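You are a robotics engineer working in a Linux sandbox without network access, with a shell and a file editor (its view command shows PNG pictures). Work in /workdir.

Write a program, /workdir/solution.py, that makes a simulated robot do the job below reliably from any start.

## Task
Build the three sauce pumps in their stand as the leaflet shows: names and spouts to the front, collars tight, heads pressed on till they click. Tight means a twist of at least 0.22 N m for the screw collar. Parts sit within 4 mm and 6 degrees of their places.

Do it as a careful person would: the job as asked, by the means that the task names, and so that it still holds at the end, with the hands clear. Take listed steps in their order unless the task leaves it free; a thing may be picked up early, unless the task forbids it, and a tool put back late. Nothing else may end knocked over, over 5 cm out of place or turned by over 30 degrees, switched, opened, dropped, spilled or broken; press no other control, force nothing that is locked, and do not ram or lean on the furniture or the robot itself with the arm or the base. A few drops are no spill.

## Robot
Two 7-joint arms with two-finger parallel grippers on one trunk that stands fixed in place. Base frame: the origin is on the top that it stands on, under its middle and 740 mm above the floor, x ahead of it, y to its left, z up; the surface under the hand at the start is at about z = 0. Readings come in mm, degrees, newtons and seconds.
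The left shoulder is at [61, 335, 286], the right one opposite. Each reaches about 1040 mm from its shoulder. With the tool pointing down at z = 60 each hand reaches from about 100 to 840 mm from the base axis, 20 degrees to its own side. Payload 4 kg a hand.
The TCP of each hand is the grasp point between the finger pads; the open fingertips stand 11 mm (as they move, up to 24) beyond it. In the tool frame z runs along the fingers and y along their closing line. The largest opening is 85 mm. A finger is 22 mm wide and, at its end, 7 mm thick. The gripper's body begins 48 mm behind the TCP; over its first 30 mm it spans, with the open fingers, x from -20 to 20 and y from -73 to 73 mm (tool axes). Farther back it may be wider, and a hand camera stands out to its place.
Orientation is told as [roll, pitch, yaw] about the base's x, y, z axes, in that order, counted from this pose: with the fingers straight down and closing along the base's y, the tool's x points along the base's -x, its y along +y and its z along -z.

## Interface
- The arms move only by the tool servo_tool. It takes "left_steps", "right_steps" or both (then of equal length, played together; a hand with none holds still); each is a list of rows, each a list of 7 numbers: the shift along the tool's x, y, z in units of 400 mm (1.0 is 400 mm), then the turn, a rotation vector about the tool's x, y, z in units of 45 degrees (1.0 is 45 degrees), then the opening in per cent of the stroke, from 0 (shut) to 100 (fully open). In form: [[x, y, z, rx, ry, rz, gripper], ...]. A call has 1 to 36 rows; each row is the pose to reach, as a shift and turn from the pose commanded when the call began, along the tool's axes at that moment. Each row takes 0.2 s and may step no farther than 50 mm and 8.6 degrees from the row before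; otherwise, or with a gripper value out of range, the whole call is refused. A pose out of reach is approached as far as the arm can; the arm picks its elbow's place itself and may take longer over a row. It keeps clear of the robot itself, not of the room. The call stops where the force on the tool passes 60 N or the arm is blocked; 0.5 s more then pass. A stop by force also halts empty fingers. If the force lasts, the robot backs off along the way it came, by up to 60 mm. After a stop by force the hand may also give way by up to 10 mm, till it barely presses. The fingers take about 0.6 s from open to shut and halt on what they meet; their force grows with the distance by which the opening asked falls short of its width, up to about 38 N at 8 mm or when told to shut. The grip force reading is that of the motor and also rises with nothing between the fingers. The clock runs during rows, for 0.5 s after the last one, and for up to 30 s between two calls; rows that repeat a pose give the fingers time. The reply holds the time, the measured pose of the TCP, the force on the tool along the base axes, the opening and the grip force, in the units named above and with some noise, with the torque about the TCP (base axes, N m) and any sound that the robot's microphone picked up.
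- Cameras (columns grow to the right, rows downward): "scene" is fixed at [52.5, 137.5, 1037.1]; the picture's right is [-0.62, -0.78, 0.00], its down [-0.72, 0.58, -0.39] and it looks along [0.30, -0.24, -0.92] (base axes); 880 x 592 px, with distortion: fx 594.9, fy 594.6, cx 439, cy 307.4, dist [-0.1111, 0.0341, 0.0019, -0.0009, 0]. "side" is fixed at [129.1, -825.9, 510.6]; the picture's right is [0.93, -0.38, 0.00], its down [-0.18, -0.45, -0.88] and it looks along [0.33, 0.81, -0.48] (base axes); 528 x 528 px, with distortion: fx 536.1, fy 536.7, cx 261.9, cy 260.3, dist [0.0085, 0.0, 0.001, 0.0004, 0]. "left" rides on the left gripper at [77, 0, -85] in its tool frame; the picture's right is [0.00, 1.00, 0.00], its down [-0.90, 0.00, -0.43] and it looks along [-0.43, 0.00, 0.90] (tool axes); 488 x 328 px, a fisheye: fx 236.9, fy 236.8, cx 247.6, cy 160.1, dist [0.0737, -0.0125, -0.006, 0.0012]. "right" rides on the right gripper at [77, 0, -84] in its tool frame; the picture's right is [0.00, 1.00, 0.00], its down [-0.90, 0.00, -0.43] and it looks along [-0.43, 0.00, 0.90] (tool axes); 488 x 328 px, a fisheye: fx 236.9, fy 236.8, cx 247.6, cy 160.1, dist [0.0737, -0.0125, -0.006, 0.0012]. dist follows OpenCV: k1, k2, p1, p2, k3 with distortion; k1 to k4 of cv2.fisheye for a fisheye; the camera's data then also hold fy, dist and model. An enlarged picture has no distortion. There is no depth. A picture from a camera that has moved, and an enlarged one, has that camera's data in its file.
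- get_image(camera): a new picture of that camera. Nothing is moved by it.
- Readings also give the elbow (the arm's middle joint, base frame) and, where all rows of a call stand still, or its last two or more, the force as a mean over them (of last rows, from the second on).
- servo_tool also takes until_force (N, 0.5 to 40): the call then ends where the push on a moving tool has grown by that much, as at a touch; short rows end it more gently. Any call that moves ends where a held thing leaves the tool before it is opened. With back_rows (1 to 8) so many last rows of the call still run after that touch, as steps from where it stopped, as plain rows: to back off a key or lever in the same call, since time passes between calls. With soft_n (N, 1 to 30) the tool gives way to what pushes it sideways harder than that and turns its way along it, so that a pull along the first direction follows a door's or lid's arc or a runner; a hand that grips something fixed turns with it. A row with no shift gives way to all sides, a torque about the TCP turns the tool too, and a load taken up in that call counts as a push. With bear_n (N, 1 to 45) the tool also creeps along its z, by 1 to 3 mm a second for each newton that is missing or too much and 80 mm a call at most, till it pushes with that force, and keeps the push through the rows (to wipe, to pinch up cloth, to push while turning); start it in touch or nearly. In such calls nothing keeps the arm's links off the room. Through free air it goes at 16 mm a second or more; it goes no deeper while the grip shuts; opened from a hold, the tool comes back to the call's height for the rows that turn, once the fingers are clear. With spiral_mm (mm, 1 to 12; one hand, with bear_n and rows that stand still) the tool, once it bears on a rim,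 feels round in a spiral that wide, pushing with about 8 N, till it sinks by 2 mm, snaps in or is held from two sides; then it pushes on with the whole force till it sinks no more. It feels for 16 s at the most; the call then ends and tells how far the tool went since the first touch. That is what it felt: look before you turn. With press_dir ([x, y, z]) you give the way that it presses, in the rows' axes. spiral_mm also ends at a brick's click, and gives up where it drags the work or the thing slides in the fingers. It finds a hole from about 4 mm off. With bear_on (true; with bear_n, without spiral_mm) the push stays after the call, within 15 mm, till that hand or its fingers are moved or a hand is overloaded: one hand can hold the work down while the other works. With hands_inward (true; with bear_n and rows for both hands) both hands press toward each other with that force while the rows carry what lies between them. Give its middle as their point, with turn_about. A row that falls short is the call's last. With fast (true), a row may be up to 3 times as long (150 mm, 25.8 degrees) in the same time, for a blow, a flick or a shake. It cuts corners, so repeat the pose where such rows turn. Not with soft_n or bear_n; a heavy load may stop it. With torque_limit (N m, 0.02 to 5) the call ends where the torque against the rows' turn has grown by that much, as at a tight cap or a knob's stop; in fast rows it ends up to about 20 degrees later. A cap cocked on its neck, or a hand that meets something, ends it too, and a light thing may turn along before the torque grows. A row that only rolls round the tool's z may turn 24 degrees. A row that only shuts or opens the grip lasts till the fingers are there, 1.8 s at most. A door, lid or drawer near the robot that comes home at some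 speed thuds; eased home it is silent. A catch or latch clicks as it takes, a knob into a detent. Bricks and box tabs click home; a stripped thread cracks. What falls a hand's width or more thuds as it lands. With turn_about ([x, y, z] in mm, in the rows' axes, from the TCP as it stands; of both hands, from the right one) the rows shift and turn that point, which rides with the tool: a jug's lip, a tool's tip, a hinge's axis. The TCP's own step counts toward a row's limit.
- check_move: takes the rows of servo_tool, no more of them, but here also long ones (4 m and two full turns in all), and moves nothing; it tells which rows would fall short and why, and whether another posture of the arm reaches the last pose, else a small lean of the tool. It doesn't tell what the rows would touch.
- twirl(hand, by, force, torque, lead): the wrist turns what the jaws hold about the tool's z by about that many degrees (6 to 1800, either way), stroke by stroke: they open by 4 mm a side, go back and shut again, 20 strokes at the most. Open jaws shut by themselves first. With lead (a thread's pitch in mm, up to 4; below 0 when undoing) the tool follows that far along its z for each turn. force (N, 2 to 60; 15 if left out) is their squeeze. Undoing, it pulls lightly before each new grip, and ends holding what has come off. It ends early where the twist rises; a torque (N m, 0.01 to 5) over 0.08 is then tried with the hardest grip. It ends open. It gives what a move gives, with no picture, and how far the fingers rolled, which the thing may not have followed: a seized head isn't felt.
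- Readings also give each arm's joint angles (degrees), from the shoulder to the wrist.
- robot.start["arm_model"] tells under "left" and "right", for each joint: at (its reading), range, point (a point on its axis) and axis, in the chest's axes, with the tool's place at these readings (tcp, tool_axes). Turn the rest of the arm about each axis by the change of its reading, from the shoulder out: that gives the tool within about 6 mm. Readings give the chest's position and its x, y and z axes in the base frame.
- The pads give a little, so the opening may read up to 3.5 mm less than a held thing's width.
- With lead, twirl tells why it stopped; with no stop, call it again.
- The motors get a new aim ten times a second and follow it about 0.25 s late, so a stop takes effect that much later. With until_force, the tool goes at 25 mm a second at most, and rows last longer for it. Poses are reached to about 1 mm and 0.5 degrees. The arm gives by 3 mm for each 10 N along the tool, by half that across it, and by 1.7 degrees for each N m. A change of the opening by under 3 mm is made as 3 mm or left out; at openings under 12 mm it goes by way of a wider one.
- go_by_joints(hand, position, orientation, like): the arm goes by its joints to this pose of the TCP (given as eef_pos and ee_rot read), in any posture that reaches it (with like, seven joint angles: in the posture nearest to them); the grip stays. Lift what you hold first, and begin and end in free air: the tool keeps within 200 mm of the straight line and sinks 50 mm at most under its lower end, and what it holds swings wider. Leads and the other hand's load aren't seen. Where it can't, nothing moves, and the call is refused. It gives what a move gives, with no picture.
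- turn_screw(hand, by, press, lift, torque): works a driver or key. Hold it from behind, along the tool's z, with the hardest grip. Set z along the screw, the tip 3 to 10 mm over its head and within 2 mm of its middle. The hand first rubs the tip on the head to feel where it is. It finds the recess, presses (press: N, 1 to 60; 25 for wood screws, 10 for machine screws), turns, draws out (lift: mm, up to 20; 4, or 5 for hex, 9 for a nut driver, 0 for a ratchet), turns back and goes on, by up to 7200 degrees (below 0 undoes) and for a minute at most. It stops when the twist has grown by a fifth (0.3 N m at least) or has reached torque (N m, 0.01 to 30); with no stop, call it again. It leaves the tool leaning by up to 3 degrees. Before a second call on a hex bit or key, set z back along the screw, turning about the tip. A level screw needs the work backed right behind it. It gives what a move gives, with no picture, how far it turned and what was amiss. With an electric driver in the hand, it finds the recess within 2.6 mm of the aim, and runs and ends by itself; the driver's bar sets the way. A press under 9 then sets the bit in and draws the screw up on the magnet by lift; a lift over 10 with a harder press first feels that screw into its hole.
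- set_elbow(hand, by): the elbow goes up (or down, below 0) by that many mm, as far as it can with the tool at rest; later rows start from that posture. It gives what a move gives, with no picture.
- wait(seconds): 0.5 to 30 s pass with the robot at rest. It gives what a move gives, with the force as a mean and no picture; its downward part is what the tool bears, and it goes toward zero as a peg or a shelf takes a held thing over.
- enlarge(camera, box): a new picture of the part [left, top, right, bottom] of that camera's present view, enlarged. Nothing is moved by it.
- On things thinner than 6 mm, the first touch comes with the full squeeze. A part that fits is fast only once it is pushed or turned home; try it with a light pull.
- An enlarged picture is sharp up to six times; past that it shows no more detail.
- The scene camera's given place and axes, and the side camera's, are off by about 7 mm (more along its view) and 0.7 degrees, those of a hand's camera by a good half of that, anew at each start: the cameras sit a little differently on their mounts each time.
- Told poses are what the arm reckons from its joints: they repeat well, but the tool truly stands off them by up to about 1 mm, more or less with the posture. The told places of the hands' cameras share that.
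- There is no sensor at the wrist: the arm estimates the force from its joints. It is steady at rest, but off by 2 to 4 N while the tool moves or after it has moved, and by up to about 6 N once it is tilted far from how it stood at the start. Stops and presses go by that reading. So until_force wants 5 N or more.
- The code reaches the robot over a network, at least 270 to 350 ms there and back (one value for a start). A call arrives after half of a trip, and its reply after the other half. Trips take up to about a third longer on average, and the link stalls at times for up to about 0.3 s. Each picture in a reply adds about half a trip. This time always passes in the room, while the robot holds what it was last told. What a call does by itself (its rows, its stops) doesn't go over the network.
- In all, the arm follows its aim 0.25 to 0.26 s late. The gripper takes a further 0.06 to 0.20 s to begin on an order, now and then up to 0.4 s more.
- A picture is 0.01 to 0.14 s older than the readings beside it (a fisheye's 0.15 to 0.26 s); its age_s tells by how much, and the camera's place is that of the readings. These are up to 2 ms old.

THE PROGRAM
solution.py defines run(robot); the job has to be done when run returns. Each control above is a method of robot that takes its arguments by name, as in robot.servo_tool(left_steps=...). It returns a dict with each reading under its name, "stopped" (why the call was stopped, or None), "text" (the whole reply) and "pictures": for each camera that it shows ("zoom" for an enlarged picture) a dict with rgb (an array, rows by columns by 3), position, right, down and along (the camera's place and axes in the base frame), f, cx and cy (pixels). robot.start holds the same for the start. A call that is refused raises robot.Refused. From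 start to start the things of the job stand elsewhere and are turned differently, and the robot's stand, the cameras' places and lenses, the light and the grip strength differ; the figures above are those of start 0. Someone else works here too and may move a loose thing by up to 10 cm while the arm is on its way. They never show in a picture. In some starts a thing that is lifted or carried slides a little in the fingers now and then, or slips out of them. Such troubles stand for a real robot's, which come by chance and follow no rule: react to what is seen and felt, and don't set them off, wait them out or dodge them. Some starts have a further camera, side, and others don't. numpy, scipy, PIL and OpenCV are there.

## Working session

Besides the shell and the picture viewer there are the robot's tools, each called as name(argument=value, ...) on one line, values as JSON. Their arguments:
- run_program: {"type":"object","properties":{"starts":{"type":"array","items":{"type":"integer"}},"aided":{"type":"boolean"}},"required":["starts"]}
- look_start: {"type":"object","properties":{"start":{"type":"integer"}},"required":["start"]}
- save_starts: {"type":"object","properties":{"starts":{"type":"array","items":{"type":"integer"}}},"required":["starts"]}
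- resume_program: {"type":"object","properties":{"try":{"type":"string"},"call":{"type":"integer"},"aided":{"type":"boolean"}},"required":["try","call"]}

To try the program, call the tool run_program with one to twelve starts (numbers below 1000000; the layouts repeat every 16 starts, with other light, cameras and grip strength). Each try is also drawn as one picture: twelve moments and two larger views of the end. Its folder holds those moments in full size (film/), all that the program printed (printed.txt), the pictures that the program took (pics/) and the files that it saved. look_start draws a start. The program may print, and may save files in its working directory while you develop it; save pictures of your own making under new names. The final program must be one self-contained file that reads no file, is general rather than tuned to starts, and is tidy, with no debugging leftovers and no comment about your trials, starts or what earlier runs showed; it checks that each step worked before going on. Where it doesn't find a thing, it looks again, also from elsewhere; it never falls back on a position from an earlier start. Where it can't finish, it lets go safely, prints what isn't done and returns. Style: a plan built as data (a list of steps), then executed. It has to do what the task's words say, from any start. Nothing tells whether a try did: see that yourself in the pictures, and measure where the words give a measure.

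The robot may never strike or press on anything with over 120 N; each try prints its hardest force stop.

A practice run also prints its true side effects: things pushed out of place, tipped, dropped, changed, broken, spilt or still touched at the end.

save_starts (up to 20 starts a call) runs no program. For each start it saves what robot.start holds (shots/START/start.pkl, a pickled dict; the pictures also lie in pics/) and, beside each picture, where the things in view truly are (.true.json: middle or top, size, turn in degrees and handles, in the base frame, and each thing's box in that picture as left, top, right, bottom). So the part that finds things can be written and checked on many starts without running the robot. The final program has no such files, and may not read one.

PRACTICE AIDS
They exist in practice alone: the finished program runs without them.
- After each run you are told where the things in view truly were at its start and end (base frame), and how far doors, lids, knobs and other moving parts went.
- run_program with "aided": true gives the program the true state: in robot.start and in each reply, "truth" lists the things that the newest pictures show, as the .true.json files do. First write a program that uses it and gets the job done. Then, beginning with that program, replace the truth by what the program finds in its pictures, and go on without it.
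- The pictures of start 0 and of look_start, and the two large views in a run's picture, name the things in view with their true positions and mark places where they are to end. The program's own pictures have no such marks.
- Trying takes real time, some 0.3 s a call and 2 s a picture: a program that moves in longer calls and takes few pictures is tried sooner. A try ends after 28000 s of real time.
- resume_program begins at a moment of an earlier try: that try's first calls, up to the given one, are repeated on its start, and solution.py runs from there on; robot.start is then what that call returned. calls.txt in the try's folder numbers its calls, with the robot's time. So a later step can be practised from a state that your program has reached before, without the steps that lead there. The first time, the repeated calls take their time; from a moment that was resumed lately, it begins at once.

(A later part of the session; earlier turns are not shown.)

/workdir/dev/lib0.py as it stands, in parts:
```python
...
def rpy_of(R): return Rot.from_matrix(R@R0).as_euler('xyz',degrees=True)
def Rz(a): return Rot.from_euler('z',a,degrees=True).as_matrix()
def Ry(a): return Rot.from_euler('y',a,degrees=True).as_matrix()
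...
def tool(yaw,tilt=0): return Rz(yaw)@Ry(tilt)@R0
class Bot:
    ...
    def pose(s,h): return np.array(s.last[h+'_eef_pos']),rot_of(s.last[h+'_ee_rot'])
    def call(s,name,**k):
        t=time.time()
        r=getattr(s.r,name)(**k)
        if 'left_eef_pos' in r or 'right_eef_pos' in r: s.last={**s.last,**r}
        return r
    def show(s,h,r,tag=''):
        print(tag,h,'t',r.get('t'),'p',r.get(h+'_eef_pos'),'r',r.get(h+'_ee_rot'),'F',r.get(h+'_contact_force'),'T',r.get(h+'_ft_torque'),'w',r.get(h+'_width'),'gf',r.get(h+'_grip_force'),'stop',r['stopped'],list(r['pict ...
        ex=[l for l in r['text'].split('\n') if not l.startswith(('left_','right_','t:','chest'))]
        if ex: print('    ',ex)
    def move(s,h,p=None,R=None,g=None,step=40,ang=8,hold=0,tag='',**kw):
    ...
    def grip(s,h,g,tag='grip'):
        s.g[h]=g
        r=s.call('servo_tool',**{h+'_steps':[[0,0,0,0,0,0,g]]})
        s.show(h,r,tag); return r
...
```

```bash
cd /workdir; cut -c1-330 runs/003_start2/printed.txt | head -80; ls runs/003_start2/pics | grep png | tr '\n' ' '
cat > dev/mont.py <<'EOF'
import sys, cv2, numpy as np
def mont(files,out,cols=2,w=None):
    ims=[cv2.imread(f) if isinstance(f,str) else f for f in files]
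    if w: ims=[cv2.resize(i,(w,int(i.shape[0]*w/i.shape[1])),interpolation=cv2.INTER_AREA if w<i.shape[1] else cv2.INTER_CUBIC) for i in ims]
    H=max(i.shape[0] for i in ims); W=max(i.shape[1] for i in ims)
    rows=(len(ims)+cols-1)//cols
    M=np.zeros((rows*H,cols*W,3),np.uint8)
    for k,i in enumerate(ims): M[k//cols*H:k//cols*H+i.shape[0],k%cols*W:k%cols*W+i.shape[1]]=i
    cv2.imwrite(out,M)
if __name__=='__main__':
    mont(sys.argv[4:],sys.argv[1],int(sys.argv[2]),int(sys.argv[3]) or None)
EOF
python3 dev/mont.py v/a.png 3 0 runs/003_start2/pics/*zoom.png
```

```text
 left t 2.7 p [380.2, 330.0, 300.4] r [0.0, -0.1, 0.1] F [-3.1, -2.6, 1.3] T [0.57, -0.47, -0.02] w 85.0 gf 0.1 stop None []
     ["left joints allow a turn about the tool's z of: [0.0, -350.0]"]
t: 2.7
left_eef_pos: [380.2, 330.0, 300.4]
left_ee_rot: [0.0, -0.1, 0.1]
left_contact_force: [-3.1, -2.6, 1.3]
left_ft_torque: [0.57, -0.47, -0.02]
left_width: 85.0
left_grip_force: 0.1
left_joint angles: [-43.4, 5.7, -46.8, 103.8, 4.3, 72.3, 175.3]
left_elbow: [82.0, 360.9, 704.9]
right_eef_pos: [506.4, -440.1, 280.3]
right_ee_rot: [0.0, 0.0, 0.0]
right_contact_force: [-0.7, 0.1, 0.0]
right_ft_torque: [-0.02, -0.14, 0.02]
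right_width: 85.0
right_grip_force: 0.1
right_joint angles: [21.5, 28.6, 56.6, 85.3, -24.0, 78.9, -143.6]
right_elbow: [255.0, -262.2, 653.1]
left joints allow a turn about the tool's z of: [0.0, -350.0]
chest position: [0.1, -0.0, 285.9]
chest axes: [[1.0, 0.0, 0.0], [0.0, 1.0, 0.0], [0.0, 0.0, 1.0]]
1.4794154167175293
 right t 5.3 p [379.1, -250.4, 299.6] r [-0.2, -0.1, 0.0] F [0.4, -1.3, 0.2] T [0.04, -0.17, 0.05] w 85.0 gf 0.0 stop None []
     ["right joints allow a turn about the tool's z of: [50.0, -360.0]"]
 right t 7.0 p [378.8, -250.8, 200.1] r [-0.1, 0.1, 0.0] F [1.0, -1.2, -0.6] T [0.11, -0.11, 0.19] w 85.0 gf 0.1 stop None []
     ["right joints allow a turn about the tool's z of: [60.0, -360.0]"]
 right t 10.3 p [229.5, -170.6, 199.9] r [-0.5, -0.4, 90.1] F [1.0, 0.1, -1.1] T [0.1, 0.13, 0.08] w 85.0 gf 0.0 stop None []
     ["right joints allow a turn about the tool's z of: [150.0, -290.0]"]
 right t 11.9 p [228.8, -172.5, 159.1] r [0.3, -0.7, 90.0] F [-0.2, -0.9, 0.1] T [-0.01, -0.15, 0.14] w 85.0 gf 0.1 stop None []
     ["right joints allow a turn about the tool's z of: [150.0, -300.0]"]
zoom [171, 110, 321, 210] 3.13 times; it has an f, cx and cy of its own {'position': array([ 229.1, -250.3,  243.2]), 'right': array([-1.0e+00,  6.0e-04,  2.7e-03]), 'down': array([0.0017, 0.8969, 0.4423]), 'along': array([-0.0021,  0.4423, -0.8968]), 'f': 741.1, 'cx': 249.4, 'cy': 244.2, 'age_s': 0.208, 'rgb': (488, 488, 3)}
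 right t 14.2 p [229.3, -172.3, 199.7] r [0.4, -0.9, 89.9] F [-0.1, -1.2, -0.7] T [0.14, -0.08, -0.06] w 85.0 gf 0.2 stop None []
     ["right joints allow a turn about the tool's z of: [30.0, -300.0]"]
 right t 15.9 p [229.0, -241.3, 200.4] r [0.0, -29.5, 90.0] F [-0.1, -0.9, 0.8] T [-0.09, -0.2, 0.24] w 85.0 gf 0.1 stop None []
     ["right joints allow a turn about the tool's z of: [50.0, -190.0]"]
 right t 17.0 p [229.4, -241.0, 191.0] r [0.0, -29.2, 90.0] F [-0.3, -0.8, 0.2] T [-0.09, -0.33, 0.09] w 85.0 gf 0.0 stop None []
     ['right hand out of reach, approached as far as the arm can: row 1 (row 1: joint 4 at its end (1 is at the shoulder); short by 17.0 mm and 0.0 degrees)', "right joints allow a turn about the tool's z of: [60.0, -190.0]"]
zoom [165, 73, 330, 183] 2.76 times; it has an f, cx and cy of its own {'position': array([ 228.9, -349.1,  228. ]), 'right': array([-1.0e+00,  9.0e-04, -1.2e-03]), 'down': array([-5.000e-04,  5.787e-01,  8.155e-01]), 'along': array([ 0.0015,  0.8155, -0.5787]), 'f': 652.9, 'cx': 244.2, 'cy': 340.0, 'age_s': 0.21, 'rgb': (488, 4
 right t 18.7 p [229.0, -241.0, 199.7] r [0.0, -29.1, 89.9] F [-0.3, -1.1, -0.2] T [-0.02, -0.37, 0.07] w 85.0 gf 0.0 stop None []
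     ["right joints allow a turn about the tool's z of: [50.0, -180.0]"]
 right t 21.0 p [308.1, -145.0, 200.8] r [0.2, -0.6, 70.0] F [0.7, -0.4, 0.0] T [0.01, -0.11, -0.08] w 85.0 gf 0.1 stop None []
     ["right joints allow a turn about the tool's z of: [20.0, -360.0]"]
 right t 22.5 p [307.0, -146.4, 112.5] r [0.2, -0.6, 70.0] F [1.1, -1.4, -0.3] T [0.28, -0.08, 0.13] w 85.0 gf 0.1 stop None []
     ['right hand out of reach, approached as far as the arm can: row 3 (row 3: joint 1, 7 at its end (1 is at the shoulder); short by 6.0 mm and 0.0 degrees)', "right joints allow a turn about the tool's z of: [0.0, -360.0]"]
zoom [179, 113, 314, 203] 3.50 times; it has an f, cx and cy of its own {'position': array([ 280.3, -219.8,  196.7]), 'right': array([-0.9399,  0.3415,  0.0014]), 'down': array([0.307 , 0.8428, 0.442 ]), 'along': array([ 0.1498,  0.4159, -0.897 ]), 'f': 828.9, 'cx': 247.9, 'cy': 251.6, 'age_s': 0.189, 'rgb': (488, 488, 3)}
 right t 24.5 p [307.2, -146.4, 200.2] r [0.0, -0.7, 70.1] F [0.5, -1.1, 0.3] T [0.15, -0.03, 0.01] w 85.0 gf 0.0 stop None []
     ["right joints allow a turn about the tool's z of: [20.0, -360.0]"]
 right t 27.9 p [275.4, -234.6, 199.9] r [-0.1, -29.6, 70.3] F [-1.1, 1.0, -1.2] T [-0.19, -0.44, -0.16] w 85.0 gf 0.0 stop None []
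     ["right joints allow a turn about the tool's z of: [120.0, -230.0]"]
 right t 30.4 p [276.2, -234.4, 191.4] r [-0.1, -29.5, 70.3] F [-0.8, -0.8, -0.5] T [0.07, -0.29, 0.14] w 85.0 gf 0.1 stop None []
     ['right hand out of reach, approached as far as the arm can: row 1 (row 1: joint 3, 4 at its end (1 is at the shoulder); short by 29.0 mm and 0.0 degrees)', "right joints allow a turn about the tool's z of: [120.0, -230.0]"]
zoom [195, 81, 300, 151] 4.45 times; it has an f, cx and cy of its own {'position': array([ 239.1, -336.2,  227.6]), 'right': array([-0.9409,  0.3388, -0.0025]), 'down': array([0.1923, 0.5399, 0.8195]), 'along': array([ 0.279 ,  0.7705, -0.5731]), 'f': 1054.6, 'cx': 244.1, 'cy': 448.0, 'age_s': 0.197, 'rgb': (488, 488, 3)}
 right t 32.0 p [276.5, -234.5, 199.6] r [0.4, -29.1, 69.8] F [-1.2, -0.5, -0.2] T [-0.08, -0.4, 0.06] w 85.0 gf 0.2 stop None []
     ["right joints allow a turn about the tool's z of: [120.0, -230.0]"]
 right t 36.1 p [312.2, 55.6, 200.6] r [-0.1, -0.5, 89.9] F [1.6, -0.1, -0.1] T [-0.05, -0.03, 0.35] w 85.0 gf 0.0 stop None []
     ["right joints allow a turn about the tool's z of: [90.0, -360.0]"]
 right t 37.1 p [313.7, 55.9, 162.5] r [-0.1, -0.7, 90.4] F [1.0, -0.7, 0.8] T [0.14, -0.15, 0.19] w 85.0 gf 0.0 stop None []
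     ["right joints allow a turn about the tool's z of: [90.0, -360.0]"]
zoom [165, 104, 330, 214] 2.82 times; it has an f, cx and cy of its own {'position': array([313.2, -21.5, 246.4]), 'right': array([-1.    , -0.0062, -0.0034]), 'down': array([-0.0071,  0.897 ,  0.4421]), 'along': array([ 3.000e-04,  4.422e-01, -8.970e-01]), 'f': 667.7, 'cx': 244.2, 'cy': 247.1, 'age_s': 0.188, 'rgb': (488, 488, 
 right t 39.0 p [313.0, 55.9, 200.4] r [-0.2, -0.8, 90.4] F [0.1, -1.6, -0.6] T [0.18, -0.03, 0.08] w 85.0 gf 0.1 stop None []
     ["right joints allow a turn about the tool's z of: [90.0, -360.0]"]
 right t 40.7 p [312.4, -17.2, 199.5] r [0.0, -29.5, 89.8] F [-0.6, -0.6, -0.4] T [-0.07, -0.2, 0.07] w 85.0 gf 0.0 stop None []
     ["right joints allow a turn about the tool's z of: [120.0, -250.0]"]
 right t 42.1 p [313.6, -17.3, 146.2] r [0.1, -29.4, 89.9] F [-0.2, -1.2, 0.8] T [0.15, -0.26, 0.22] w 85.0 gf 0.0 stop None []
     ["right joints allow a turn about the tool's z of: [120.0, -230.0]"]
zoom [165, 105, 330, 215] 2.82 times; it has an f, cx and cy of its own {'position': array([ 312.8, -125.7,  183. ]), 'right': array([-1.0e+00,  1.3e-03, -5.0e-04]), 'down': array([3.000e-04, 5.757e-01, 8.176e-01]), 'along': array([ 0.0013,  0.8176, -0.5757]), 'f': 668.7, 'cx': 244.2, 'cy': 244.2, 'age_s': 0.193, 'rgb': (488, 48
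 right t 44.1 p [313.2, -17.7, 201.2] r [0.0, -29.4, 89.9] F [-0.8, -0.7, 0.2] T [0.0, -0.5, 0.0] w 85.0 gf 0.0 stop None []
     ["right joints allow a turn about the tool's z of: [120.0, -250.0]"]
 right t 47.5 p [414.7, -266.3, 199.5] r [0.1, -0.3, 0.1] F [0.9, 0.6, 0.0] T [-0.23, 0.03, 0.03] w 85.0 gf 0.0 stop None []
     ["right joints allow a turn about the tool's z of: [60.0, -360.0]"]
 right t 48.7 p [414.3, -267.4, 143.3] r [0.0, -0.3, 0.2] F [1.2, -0.6, 0.3] T [0.15, 0.0, 0.13] w 85.0 gf 0.1 stop None []
     ["right joints allow a turn about the tool's z of: [60.0, -360.0]"]
zoom [180, 115, 315, 205] 3.50 times; it has an f, cx and cy of its own {'position': array([ 336.3, -267.4,  227.9]), 'right': array([-3.4e-03,  1.0e+00,  8.0e-04]), 'down': array([0.8995, 0.0027, 0.437 ]), 'along': array([ 0.437 ,  0.0023, -0.8994]), 'f': 829.7, 'cx': 244.2, 'cy': 244.2, 'age_s': 0.206, 'rgb': (488, 488, 3)}
 right t 50.6 p [413.8, -267.4, 200.7] r [0.0, -0.7, 0.2] F [0.2, -0.8, -1.1] T [0.03, -0.15, 0.02] w 85.0 gf 0.1 stop None []
     ["right joints allow a turn about the tool's z of: [60.0, -360.0]"]
 right t 53.1 p [340.1, -265.7, 200.2] r [-0.1, -25.7, -0.2] F [-1.7, -0.9, -0.8] T [0.01, -0.35, 0.09] w 85.0 gf 0.2 stop None []
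     ['right hand out of reach, approached as far as the arm can: row 4 (row 4: joint 4 at its end (1 is at the shoulder); short by 11.0 mm and 4.0 degrees)', "right joints allow a turn about the tool's z of: [90.0, -360.0]"]
 right t 54.1 p [340.1, -265.7, 200.2] r [-0.1, -25.7, -0.2] F [-1.7, -0.8, -0.7] T [-0.01, -0.35, 0.08] w 85.0 gf 0.0 stop None []
     ['right hand out of reach, approached as far as the arm can: row 1 (row 1: joint 4 at its end (1 is at the shoulder); short by 29.0 mm and 2.0 degrees)', "right joints allow a turn about the tool's z of: [90.0, -360.0]"]
000_left.png 000_right.png 000_scene.png 000_side.png 008_zoom.png 013_zoom.png 018_zoom.png 023_zoom.png 028_zoom.png 033_zoom.png 038_zoom.png 043_zoom.png 048_zoom.png 053_zoom.png 
```

View /workdir/v/a.png

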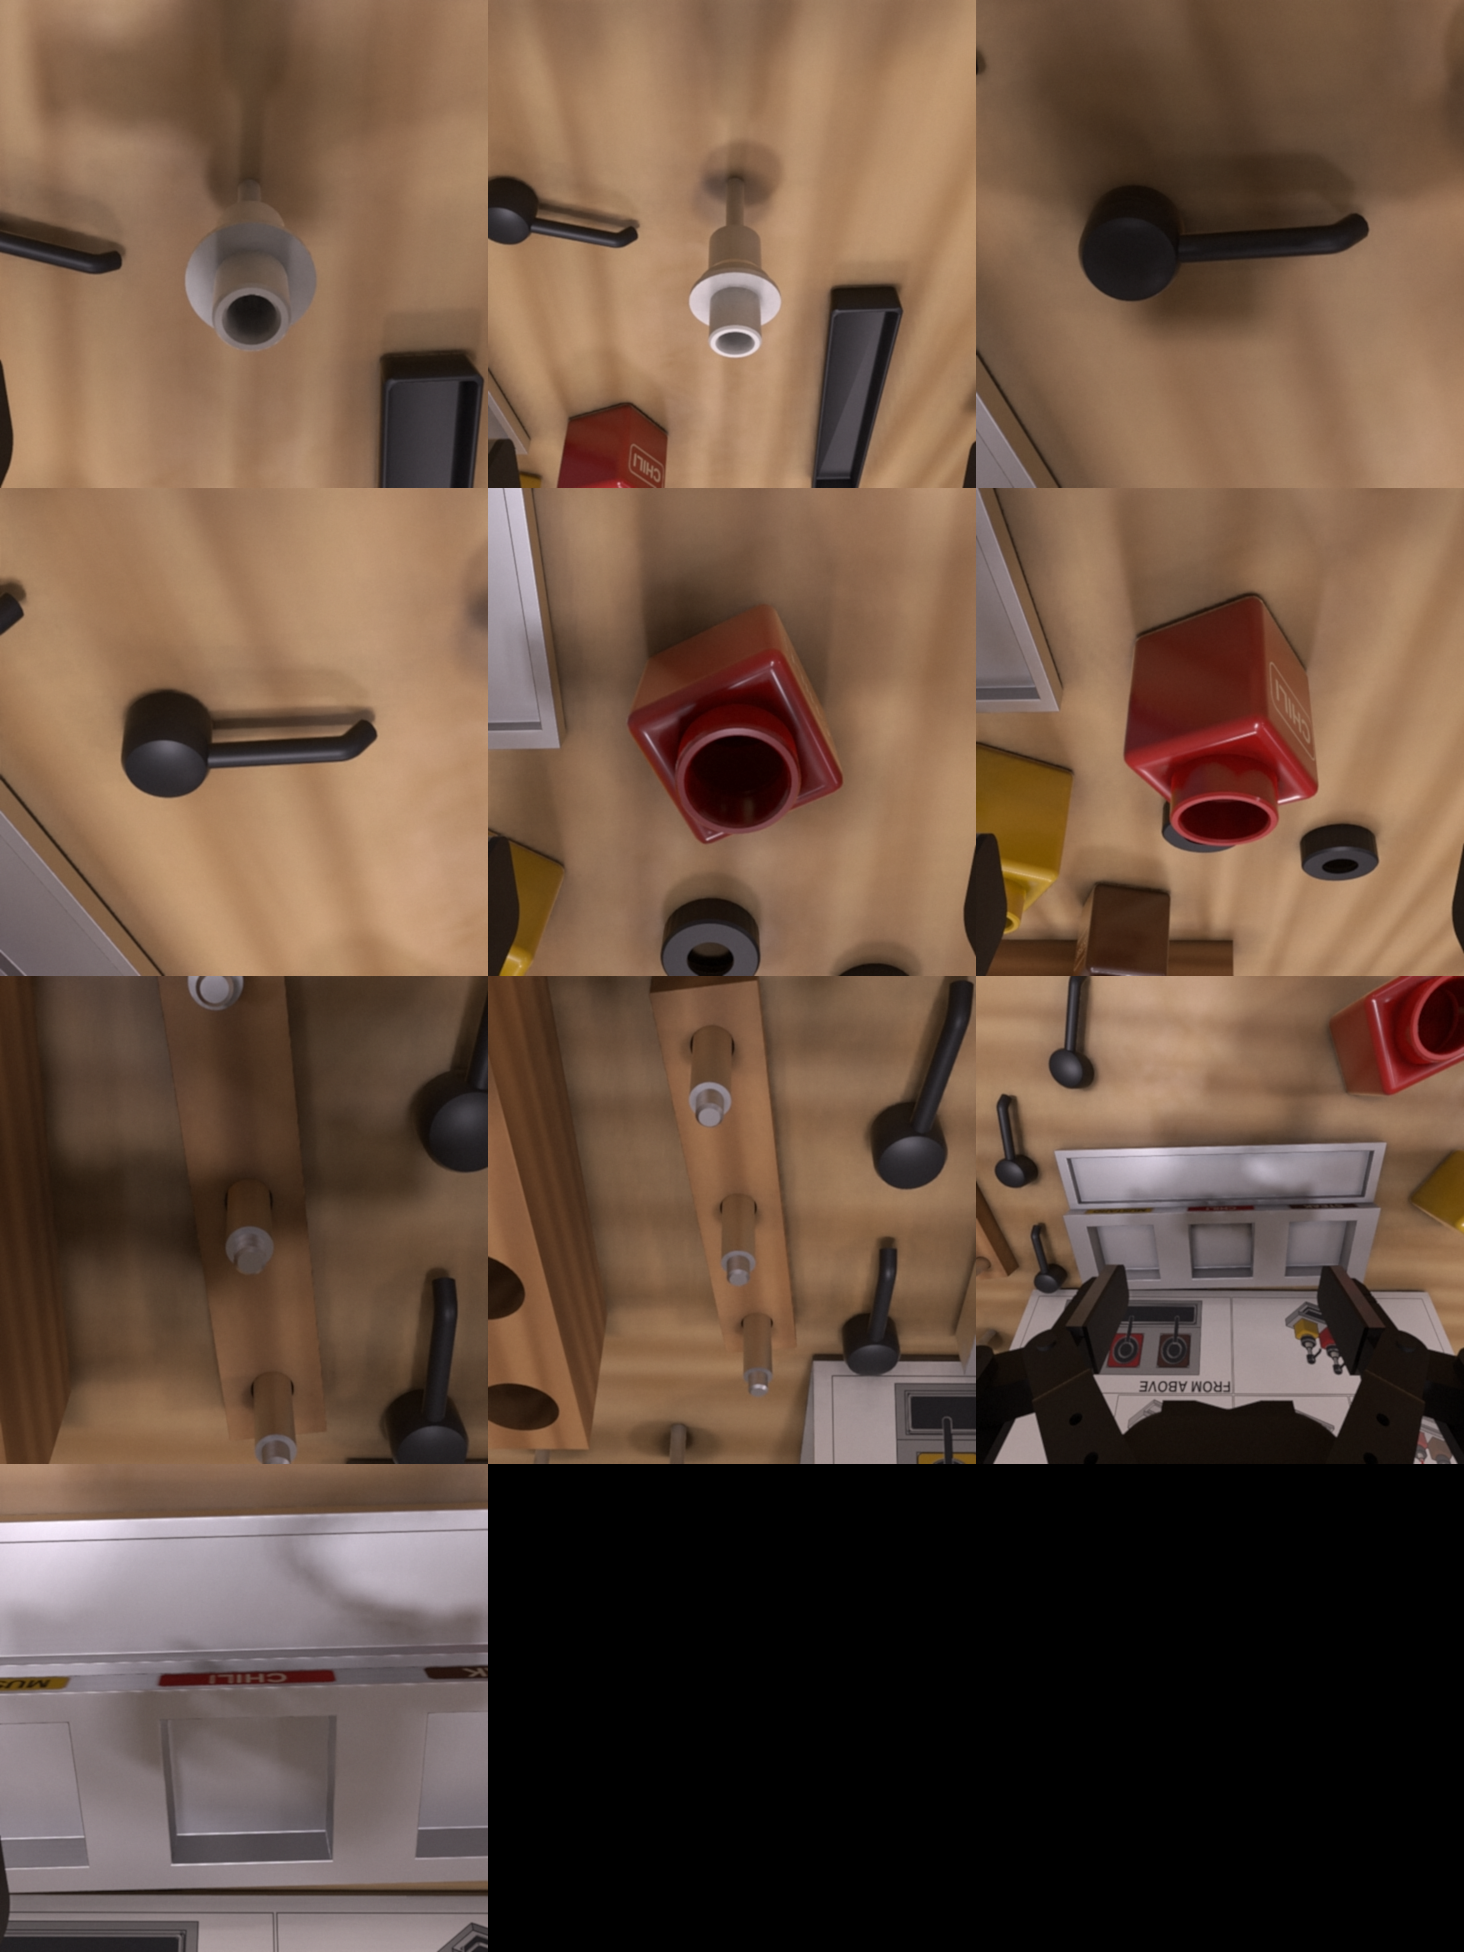

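look_start(start=1)

```text
t: 0.0
left_eef_pos: [543.2, -11.0, 339.0]
left_ee_rot: [-0.1, 0.0, 0.0]
left_contact_force: [0.0, 0.0, 0.0]
left_ft_torque: [0.0, 0.0, 0.0]
left_width: 85.0
left_grip_force: 0.0
left_joint angles: [32.3, 42.2, -8.2, 38.9, 5.5, 99.1, 142.4]
left_elbow: [301.0, 184.2, 598.0]
right_eef_pos: [461.1, -522.6, 264.7]
right_ee_rot: [0.0, 0.0, 0.0]
right_contact_force: [0.0, 0.0, 0.0]
right_ft_torque: [0.0, 0.0, 0.0]
right_width: 85.0
right_grip_force: 0.0
right_joint angles: [-1.4, 22.5, 35.2, 89.9, -13.5, 71.9, -141.2]
right_elbow: [224.1, -341.0, 673.0]
chest position: [-0.1, -0.0, 285.7]
chest axes: [[1.0, 0.0, 0.0], [0.0, 1.0, 0.0], [0.0, 0.0, 1.0]]
pictures: runs/004_start1/pics/000_scene.png, runs/004_start1/pics/000_right.png, runs/004_start1/pics/000_left.png, runs/004_start1/pics/000_side.png
```

```bash
cd /workdir; cat > dev/kin.py <<'EOF'
import numpy as np, pickle
from scipy.spatial.transform import Rotation as Rot
def fk(m,q):
    R=np.eye(3); t=np.zeros(3); pts=[]
    for i in range(7):
        p=np.array(m['point'][i]); a=np.array(m['axis'][i]); a=a/np.linalg.norm(a)
        pts.append(R@p+t)
        Ri=Rot.from_rotvec(a*np.radians(q[i]-m['at'][i])).as_matrix()
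        t=t+R@(p-Ri@p); R=R@Ri
    return R@np.array(m['tcp'])+t, R@np.array(m['tool_axes']).T, np.array(pts)
if __name__=='__main__':
    np.set_printoptions(precision=2,suppress=True)
    for i in (0,7):
        s=pickle.load(open(f'shots/{i}/start.pkl','rb'))
        for h in ('left','right'):
            p,R,pts=fk(s['arm_model'][h],np.zeros(7))
            print(h,p,'\n',R,'\n',pts)
EOF
python3 dev/kin.py; python3 dev/mont.py v/a.png 3 0 shots/{1,4,8,3,7,10}/pics/000_side.png
```

```text
left [  60.11  328.66 1044.61] 
 [[-1. -0.  0.]
 [ 0. -1.  0.]
 [ 0.  0.  1.]] 
 [[  60.    330.   -128.3 ]
 [  60.03  335.36    0.  ]
 [  59.96  341.79  210.34]
 [  59.98  335.35  420.81]
 [  60.03  328.93  629.24]
 [  60.02  328.8   735.11]
 [  60.03  328.63  902.61]]
right [  60.06 -328.64 1044.69] 
 [[-1.  0.  0.]
 [-0. -1.  0.]
 [ 0.  0.  1.]] 
 [[  60.   -330.   -128.3 ]
 [  59.96 -335.35   -0.  ]
 [  60.   -341.76  210.39]
 [  59.94 -335.4   420.82]
 [  59.99 -328.96  629.24]
 [  59.95 -328.82  735.19]
 [  59.96 -328.65  902.69]]
left [  60.    328.57 1044.67] 
 [[-1.  0. -0.]
 [-0. -1.  0.]
 [-0.  0.  1.]] 
 [[  60.    330.   -128.3 ]
 [  60.05  335.36    0.  ]
 [  59.98  341.73  210.37]
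 [  59.91  335.39  420.77]
 [  59.89  329.03  629.18]
 [  59.96  328.81  735.17]
 [  59.96  328.6   902.57]]
right [  60.01 -328.65 1044.63] 
 [[-1. -0.  0.]
 [ 0. -1. -0.]
 [ 0. -0.  1.]] 
 [[  60.   -330.   -128.3 ]
 [  60.01 -335.35   -0.  ]
 [  60.01 -341.71  210.43]
 [  60.02 -335.34  420.76]
 [  60.05 -328.97  629.21]
 [  59.99 -328.83  735.13]
 [  60.   -328.64  902.63]]
```

View /workdir/v/a.png

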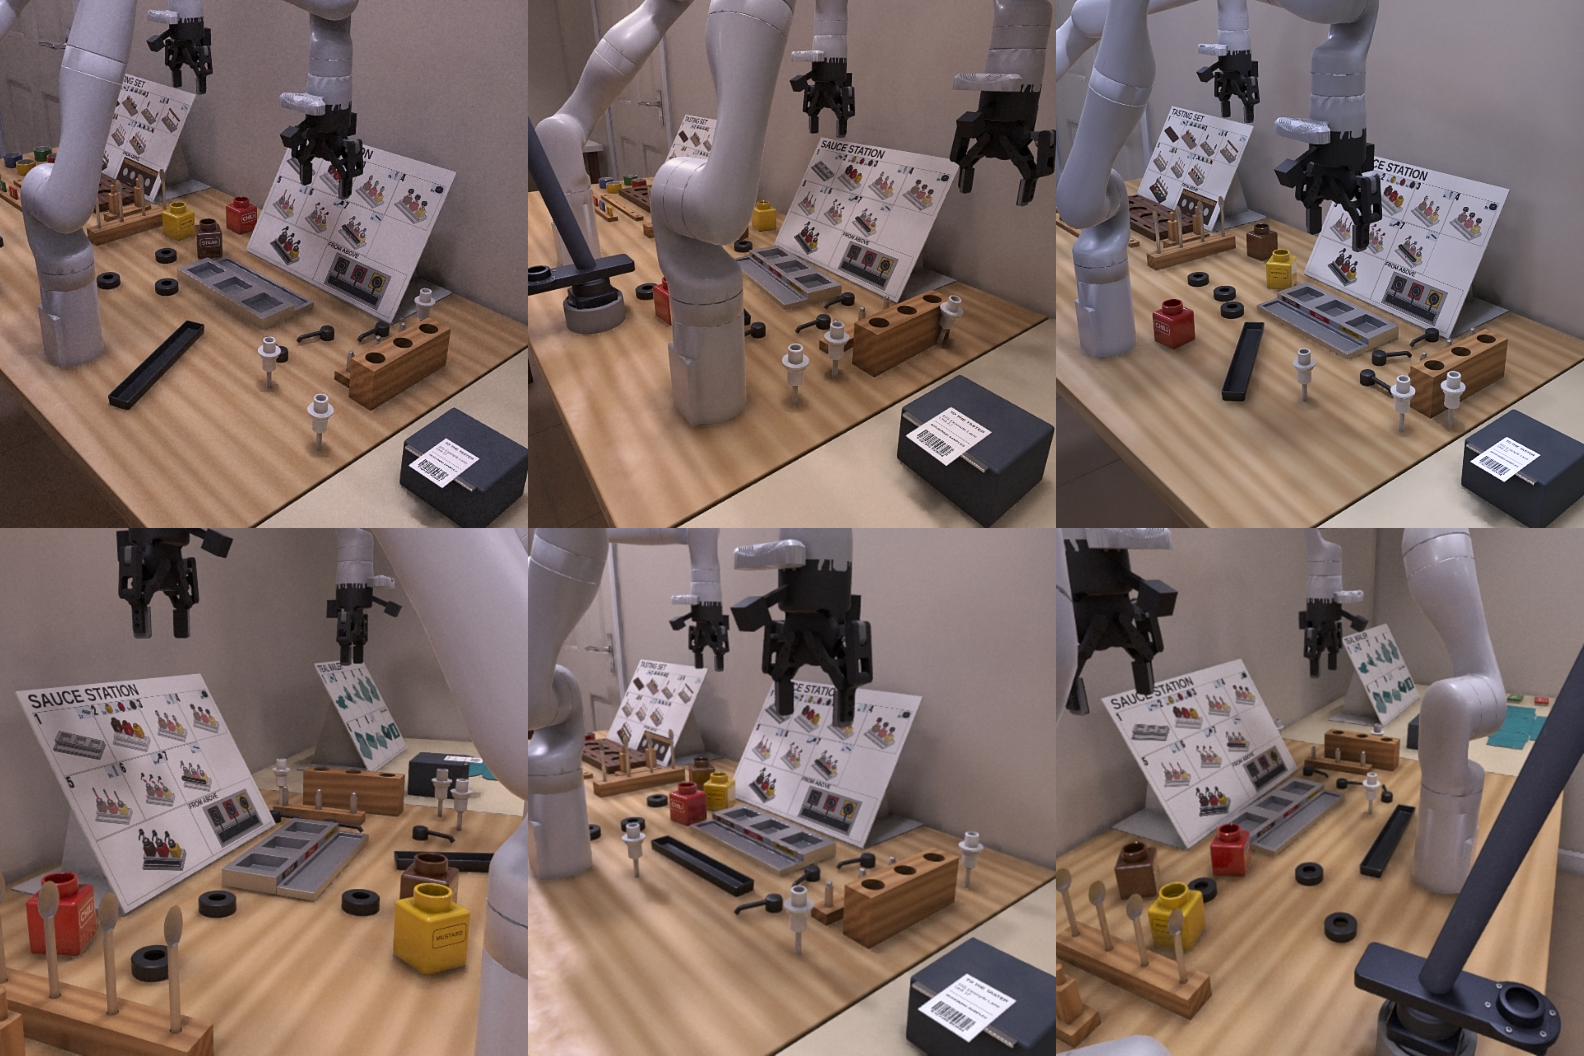

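```bash
cd /workdir; cat > dev/m1.py <<'EOF'
import numpy as np, json
np.set_printoptions(precision=1,suppress=True)
c=json.load(open('runs/002_start7/pics/005_zoom.json'))
def bp(u,v,z):
    d=np.array(c['along'])+np.array(c['right'])*(u-c['cx'])/c['f']+np.array(c['down'])*(v-c['cy'])/c['f']
    P=np.array(c['position']); return P+d*(z-P[2])/d[2]
pts={'BL':(157,349,26),'BR':(544,58,26),'FR':(640,156,26),'FL':(250,458,26),
'p1':(196,341,26),'p1b':(285,278,26),'p1c':(351,356,26),'p1d':(267,422,26),
'p2':(326,245,26),'p2b':(410,181,26),'p2c':(481,255,26),'p2d':(397,320,26),
'p3':(453,149,26),'p3b':(531,89,26),'p3c':(603,161,26),'p3d':(524,222,26),
't1':(255,466,14),'t2':(637,167,14),'t3':(701,232,14),'t4':(316,541,14),
'r1':(272,465,14),'r2':(633,181,14),'r3':(685,233,14),'r4':(321,523,14)}
o=bp(*pts['BL']); e=bp(*pts['BR'])-o; print(np.linalg.norm(e)); e/=np.linalg.norm(e); f=np.array([e[1],-e[0],0])
for k,v in pts.items():
    p=bp(*v)-o; print(k,round(p@e,1),round(p@f,1))
EOF
python3 dev/m1.py
```

```text
267.11967188945505
BL 0.0 0.0
BR 267.1 -0.0
FR 267.4 78.4
FL 0.4 77.7
p1 18.3 9.5
p1b 75.9 11.3
p1c 74.9 67.7
p1d 19.0 68.1
p2 104.4 10.4
p2b 162.6 10.2
p2c 163.7 67.6
p2d 106.0 67.5
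p3 192.7 10.4
p3b 249.0 9.9
p3c 250.1 67.8
p3d 193.7 67.7
t1 1.4 79.1
t2 266.5 78.6
t3 266.9 129.5
t4 0.5 130.2
r1 8.5 84.3
r2 259.2 83.5
r3 259.9 124.4
r4 8.4 124.5
```

```bash
cd /workdir; cat >> dev/lib0.py <<'EOF'
UP,FORE,HAND=420.8,314.4,309.5
LIM=np.array([[-175,175],[-126,126],[-175,175],[2,145],[-175,175],[-117,117],[-175,175]],float)
SH={'left':np.array([60,330,285.8]),'right':np.array([60,-330,285.8])}
SG={'left':np.array([-1,1,1,1,1,1,1]),'right':np.array([1,1,-1,1,-1,1,-1])}
def wrap(a): return (np.asarray(a)+180)%360-180
def ik(h,p,R,sw):
    w=np.array(p)-R[:,2]*HAND-SH[h]; d=np.linalg.norm(w)
    c=(d*d-UP*UP-FORE*FORE)/(2*UP*FORE)
    if abs(c)>=1: return []
    q4=np.arccos(c); n=w/d
    up=np.array([0,0,1.])-n*n[2]; up/=np.linalg.norm(up); side=np.cross(n,up)
    a=(d*d+UP*UP-FORE*FORE)/(2*d); b=np.sqrt(UP*UP-a*a)
    e=n*a+b*(up*np.cos(np.radians(sw))+side*np.sin(np.radians(sw)))
    z=e/UP; y=np.cross(z,w-e); y/=np.linalg.norm(y); A=np.column_stack([np.cross(y,z),y,z])
    B=(A@Ry(np.degrees(q4))).T@R@Rz(180)
    def zyz(M):
        return np.degrees([np.arctan2(M[1,2],M[0,2]),np.arccos(np.clip(M[2,2],-1,1)),np.arctan2(M[2,1],-M[2,0])])
    out=[]
    s0=zyz(A); w0=zyz(B)
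    for s in (s0,s0*[1,-1,1]+[180,0,180]):
        for t in (w0,w0*[1,-1,1]+[180,0,180]):
            q=wrap(np.array([*s,np.degrees(q4),*t])*SG[h])
            out.append(q)
    return out
def best(h,p,R):
    c=[]
    for sw in range(-60,61,5):
        for q in ik(h,p,R,sw):
            m=np.minimum(q-LIM[:,0],LIM[:,1]-q)
            if m.min()<1: continue
            c.append((abs(sw)+np.sum(np.maximum(0,25-m))*2+0.3*abs(q[2])+0.3*abs(q[4]),q))
    return min(c,key=lambda x:x[0])[1] if c else None
def gj(s,h,p,R,tag='gj'):
    q=best(h,p,R)
    r=s.call('go_by_joints',hand=h,position=[float(x) for x in p],orientation=[float(x) for x in rpy_of(R)],like=[float(x) for x in q])
    s.show(h,r,tag); print('     want',np.round(p,1),np.round(q),'got',r[h+'_joint angles'])
    return r
Bot.gj=gj
def tip(w): return 11+np.sqrt(57.5**2-(37-(85-w)/2)**2)-44
def pct(w): return float(np.clip(w/85*100,0,100))
EOF
cat > dev/e2.py <<'EOF'
def run(robot):
    b=Bot(robot); H='right'
    b.move('left',[380,200,330])
    b.gj('left',[330,170,330],tool(-90,-64.5))
    def shot(half=50,c=(247,160)):
        r=robot.enlarge(camera='left',box=[c[0]-half,c[1]-half,c[0]+half,c[1]+half])
    def present(off,half):
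        b.gj(H,[330,40,297+off],tool(90)); shot(half)
        R=tool(90,-45); b.gj(H,np.array([330,40,297])-R[:,2]*off,R); shot(half)
        R=tool(90,-80); b.gj(H,np.array([330,40,297])-R[:,2]*off,R); shot(half)
        b.gj(H,[330,0,297+off],tool(90))
    def own():
        robot.enlarge(camera=H,box=[147,90,347,290])
    b.move(H,[420,-300,280])
    S=np.array([454,-32,0.]); f=Rz(-88-90)@np.array([1,0,0]); P=S-27*f
    # crock
    b.gj(H,[313,79,200],tool(27))
    b.move(H,[313,79,62],hold=1)
    for d in ([0.3,0,0],[0.3,0,0],[-0.3,0,0],[-0.3,0,0],[0,0,0],[0,0.5,0],[0,-0.5,0]):
        p,R=b.pose(H); b.move(H,p+d,tag='small '+str(d))
    b.grip(H,0); b.move(H,[313,79,200]); own()
    present(25,70)
    b.gj(H,[P[0],P[1],200],tool(2))
    b.move(H,[P[0],P[1],100],hold=1); own()
    b.move(H,[P[0],P[1],100],tool(2),hold=1)
    b.move(H,[P[0],P[1],55],until_force=8,tag='crock down')
    b.grip(H,pct(68)); b.move(H,[P[0],P[1],200])
    robot.enlarge(camera=H,box=[197,110,297,210])
    # barrel
    b.grip(H,pct(50))
    b.gj(H,[229,-153,200],tool(90))
    b.move(H,[229,-153,110],hold=1);b.move(H,[229,-153,97],tool(90),hold=1); own()
    b.grip(H,0); b.move(H,[229,-153,200]); own()
    present(50,70)
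    b.gj(H,[P[0],P[1],230],tool(90))
    b.move(H,[P[0],P[1],200],tool(90),hold=1); own()
    b.move(H,[P[0],P[1],100],until_force=8,tag='barrel down')
    b.grip(H,pct(40)); b.move(H,[P[0],P[1],220])
    robot.enlarge(camera=H,box=[197,110,297,210])
    # collar
    b.grip(H,pct(70))
    b.gj(H,[323,0,220],tool(90))
    b.gj('left',[330,350,330],tool(-90,0))
    b.gj(H,[323,209,200],tool(90))
    b.move(H,[323,209,40],hold=1);b.move(H,[323,209,24],tool(90),hold=1); own()
    b.grip(H,0); b.move(H,[323,209,200]); own()
    b.gj(H,[330,0,290],tool(90))
    b.gj('left',[330,170,330],tool(-90,-64.5))
    present(15,40)
    b.gj(H,[P[0],P[1],200],tool(90))
    b.move(H,[P[0],P[1],150],tool(90),hold=1); own()
    b.move(H,[P[0],P[1],80],until_force=8,tag='collar down')
    r=b.call('twirl',hand=H,by=900,force=20,torque=0.3,lead=3); b.show(H,r,'twirl'); print(r['text'])
    b.g[H]=pct(60)
    b.move(H,[P[0],P[1],220])
    r=robot.enlarge(camera=H,box=[197,110,297,210]); print(r['truth'])
EOF
cat dev/lib0.py dev/e2.py > solution.py
```

```text
(no output)
```

run_program(starts=[2], aided=true)

```text
start 2: the program crashed; ended at 46 s after 16 calls; force stops 0; side effects: pump crock1 is still touched; picture: runs/005_start2/film.png
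truly, at the start (base frame, mm): pump stand middle [454.0, -32.0, 13.0], turned -88.0 degrees; steak crock middle [382.0, 345.0, 39.0], turned 70.0 degrees; pump barrel middle [229.0, -153.0, 45.0], turned 167.0 degrees; pump plunger middle [367.0, -275.0, 30.0], turned -83.0 degrees; chili crock middle [313.0, 79.0, 39.0], turned -63.0 degrees; pump barrel middle [607.0, -299.0, 45.0], turned 168.0 degrees; pump plunger middle [433.0, -267.0, 30.0], turned -83.0 degrees; mustard crock middle [427.0, 177.0, 39.0], turned 149.0 degrees; pump barrel middle [604.0, -370.0, 45.0], turned -39.0 degrees; pump plunger middle [498.0, -258.0, 30.0], turned -83.0 degrees; drip pan middle [151.0, 41.0, 9.0], turned 94.0 degrees; screw collar middle [461.0, 267.0, 9.0], turned 96.0 degrees; pump head middle [311.0, -136.0, 11.0], turned -106.0 degrees; screw collar middle [323.0, 209.0, 9.0], turned 33.0 degrees; pump head middle [388.0, -203.0, 11.0], turned -97.0 degrees; screw collar middle [240.0, 249.0, 9.0], turned -84.0 degrees
truly, at the end (base frame, mm): pump stand middle [454.0, -32.0, 13.0], turned -88.0 degrees; steak crock middle [382.0, 345.0, 39.0], turned 70.0 degrees; pump barrel middle [229.0, -153.0, 45.0], turned 167.0 degrees; pump plunger middle [367.0, -275.0, 30.0], turned -83.0 degrees; chili crock middle [311.0, 79.0, 178.0], turned -63.0 degrees; pump barrel middle [607.0, -299.0, 45.0], turned 168.0 degrees; pump plunger middle [433.0, -267.0, 30.0], turned -83.0 degrees; mustard crock middle [427.0, 177.0, 39.0], turned 149.0 degrees; pump barrel middle [604.0, -370.0, 45.0], turned -39.0 degrees; pump plunger middle [498.0, -258.0, 30.0], turned -83.0 degrees; drip pan middle [151.0, 41.0, 9.0], turned 94.0 degrees; screw collar middle [461.0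, 267.0, 9.0], turned 96.0 degrees; pump head middle [311.0, -136.0, 11.0], turned -106.0 degrees; screw collar middle [323.0, 209.0, 9.0], turned 33.0 degrees; pump head middle [388.0, -203.0, 11.0], turned -97.0 degrees; screw collar middle [240.0, 249.0, 9.0], turned -84.0 degrees
[]
     ["right joints allow a turn about the tool's z of: [360.0, -80.0]"]
small [-0.3, 0, 0] right t 36.5 p [313.1, 79.8, 61.6] r [-0.1, 0.2, 26.8] F [-0.4, -0.6, 0.4] T [-0.14, -0.25, 0.14] w 85.0 gf 0.0 stop None []
     ["right joints allow a turn about the tool's z of: [360.0, -80.0]"]
small [-0.3, 0, 0] right t 37.6 p [313.1, 79.8, 61.6] r [-0.1, 0.2, 26.8] F [-0.4, -0.7, 0.5] T [-0.14, -0.26, 0.14] w 85.0 gf 0.1 stop None []
     ["right joints allow a turn about the tool's z of: [360.0, -80.0]"]
small [0, 0, 0] right t 38.7 p [313.1, 79.8, 61.6] r [-0.1, 0.2, 26.8] F [-0.4, -0.6, 0.5] T [-0.14, -0.26, 0.13] w 85.0 gf 0.0 stop None []
     ["right joints allow a turn about the tool's z of: [360.0, -80.0]"]
small [0, 0.5, 0] right t 39.8 p [313.1, 79.8, 61.6] r [-0.1, 0.2, 26.8] F [-0.4, -0.7, 0.5] T [-0.13, -0.26, 0.14] w 85.0 gf 0.0 stop None []
     ["right joints allow a turn about the tool's z of: [360.0, -80.0]"]
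small [0, -0.5, 0] right t 40.9 p [313.1, 79.8, 61.6] r [-0.1, 0.2, 26.8] F [-0.4, -0.6, 0.5] T [-0.14, -0.26, 0.14] w 85.0 gf 0.2 stop None []
     ["right joints allow a turn about the tool's z of: [360.0, -80.0]"]
grip right t 43.0 p [313.2, 79.6, 61.6] r [-0.1, 0.2, 26.8] F [0.0, -0.6, 0.7] T [-0.07, -0.19, 0.14] w 56.2 gf 49.8 stop None []
     ["right joints allow a turn about the tool's z of: [360.0, -80.0]"]
 right t 44.7 p [312.3, 78.6, 200.6] r [-0.1, 0.2, 26.8] F [0.0, 1.0, -1.9] T [-0.16, -0.21, 0.22] w 56.2 gf 49.3 stop None []
     ["right joints allow a turn about the tool's z of: [360.0, -80.0]"]
Traceback (most recent call last):
  File "solution.py", line 121, in run
    present(25,70)
    ~~~~~~~^^^^^^^
  File "solution.py", line 107, in present
    b.gj(H,[330,40,297+off],tool(90)); shot(half)
    ~~~~^^^^^^^^^^^^^^^^^^^^^^^^^^^^^
  File "solution.py", line 94, in gj
    r=s.call('go_by_joints',hand=h,position=[float(x) for x in p],orientation=[float(x) for x in rpy_of(R)],like=[float(x) for x in q])
  File "solution.py", line 16, in call
    r=getattr(s.r,name)(**k)
Refused: it found no way there; nothing moved
```

```bash
cd /workdir; grep -v "joints allow" runs/005_start2/printed.txt | cut -c1-250 | head -24; cat runs/005_start2/calls.txt | tr '\n' ';'
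```

```text
 left t 1.7 p [379.9, 199.7, 330.2] r [0.0, -0.1, 0.1] F [-2.6, -2.0, 1.0] T [0.47, -0.31, -0.02] w 85.0 gf 0.1 stop None []
gj left t 12.4 p [329.8, 169.8, 329.9] r [0.2, -64.3, -90.4] F [-1.8, -2.5, 2.2] T [0.59, -0.15, 0.25] w 85.0 gf 0.0 stop None []
     want [330 170 330] [-24.  12.   0. 126. -56.  86. -38.] got [-21.5, 11.6, 2.8, 126.4, -55.7, 86.1, -37.3]
 right t 14.2 p [419.3, -300.0, 280.4] r [-0.2, -0.2, 0.0] F [0.0, -1.7, -0.3] T [0.19, -0.07, -0.07] w 85.0 gf 0.0 stop None []
gj right t 31.2 p [313.3, 78.6, 200.3] r [-0.1, 0.2, 26.8] F [0.9, -0.6, -0.6] T [0.12, -0.02, -0.01] w 85.0 gf 0.1 stop None []
     want [313  79 200] [ 58.  29.   0.  89.   0.  62. 149.] got [55.7, 29.0, -3.6, 88.5, 2.0, 62.9, 147.0]
 right t 33.2 p [313.1, 79.8, 61.4] r [-0.2, 0.2, 26.8] F [-0.4, -0.7, 0.5] T [-0.14, -0.26, 0.14] w 85.0 gf 0.1 stop None []
small [0.3, 0, 0] right t 34.3 p [313.1, 79.9, 61.7] r [-0.1, 0.2, 26.8] F [-0.4, -0.6, 0.6] T [-0.15, -0.26, 0.14] w 85.0 gf 0.0 stop None []
small [0.3, 0, 0] right t 35.4 p [313.1, 79.8, 61.6] r [-0.1, 0.2, 26.8] F [-0.4, -0.6, 0.6] T [-0.14, -0.24, 0.14] w 85.0 gf 0.0 stop None []
small [-0.3, 0, 0] right t 36.5 p [313.1, 79.8, 61.6] r [-0.1, 0.2, 26.8] F [-0.4, -0.6, 0.4] T [-0.14, -0.25, 0.14] w 85.0 gf 0.0 stop None []
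small [-0.3, 0, 0] right t 37.6 p [313.1, 79.8, 61.6] r [-0.1, 0.2, 26.8] F [-0.4, -0.7, 0.5] T [-0.14, -0.26, 0.14] w 85.0 gf 0.1 stop None []
small [0, 0, 0] right t 38.7 p [313.1, 79.8, 61.6] r [-0.1, 0.2, 26.8] F [-0.4, -0.6, 0.5] T [-0.14, -0.26, 0.13] w 85.0 gf 0.0 stop None []
small [0, 0.5, 0] right t 39.8 p [313.1, 79.8, 61.6] r [-0.1, 0.2, 26.8] F [-0.4, -0.7, 0.5] T [-0.13, -0.26, 0.14] w 85.0 gf 0.0 stop None []
small [0, -0.5, 0] right t 40.9 p [313.1, 79.8, 61.6] r [-0.1, 0.2, 26.8] F [-0.4, -0.6, 0.5] T [-0.14, -0.26, 0.14] w 85.0 gf 0.2 stop None []
grip right t 43.0 p [313.2, 79.6, 61.6] r [-0.1, 0.2, 26.8] F [0.0, -0.6, 0.7] T [-0.07, -0.19, 0.14] w 56.2 gf 49.8 stop None []
 right t 44.7 p [312.3, 78.6, 200.6] r [-0.1, 0.2, 26.8] F [0.0, 1.0, -1.9] T [-0.16, -0.21, 0.22] w 56.2 gf 49.3 stop None []
Traceback (most recent call last):
  File "solution.py", line 121, in run
    present(25,70)
    ~~~~~~~^^^^^^^
1 1.7 s servo_tool;2 12.4 s go_by_joints;3 14.2 s servo_tool;4 31.2 s go_by_joints;5 33.2 s servo_tool;6 34.3 s servo_tool;7 35.4 s servo_tool;8 36.5 s servo_tool;9 37.6 s servo_tool;10 38.7 s servo_tool;11 39.8 s servo_tool;12 40.9 s servo_tool;13 43.0 s servo_tool;14 44.7 s servo_tool;15 45.1 s enlarge;
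```

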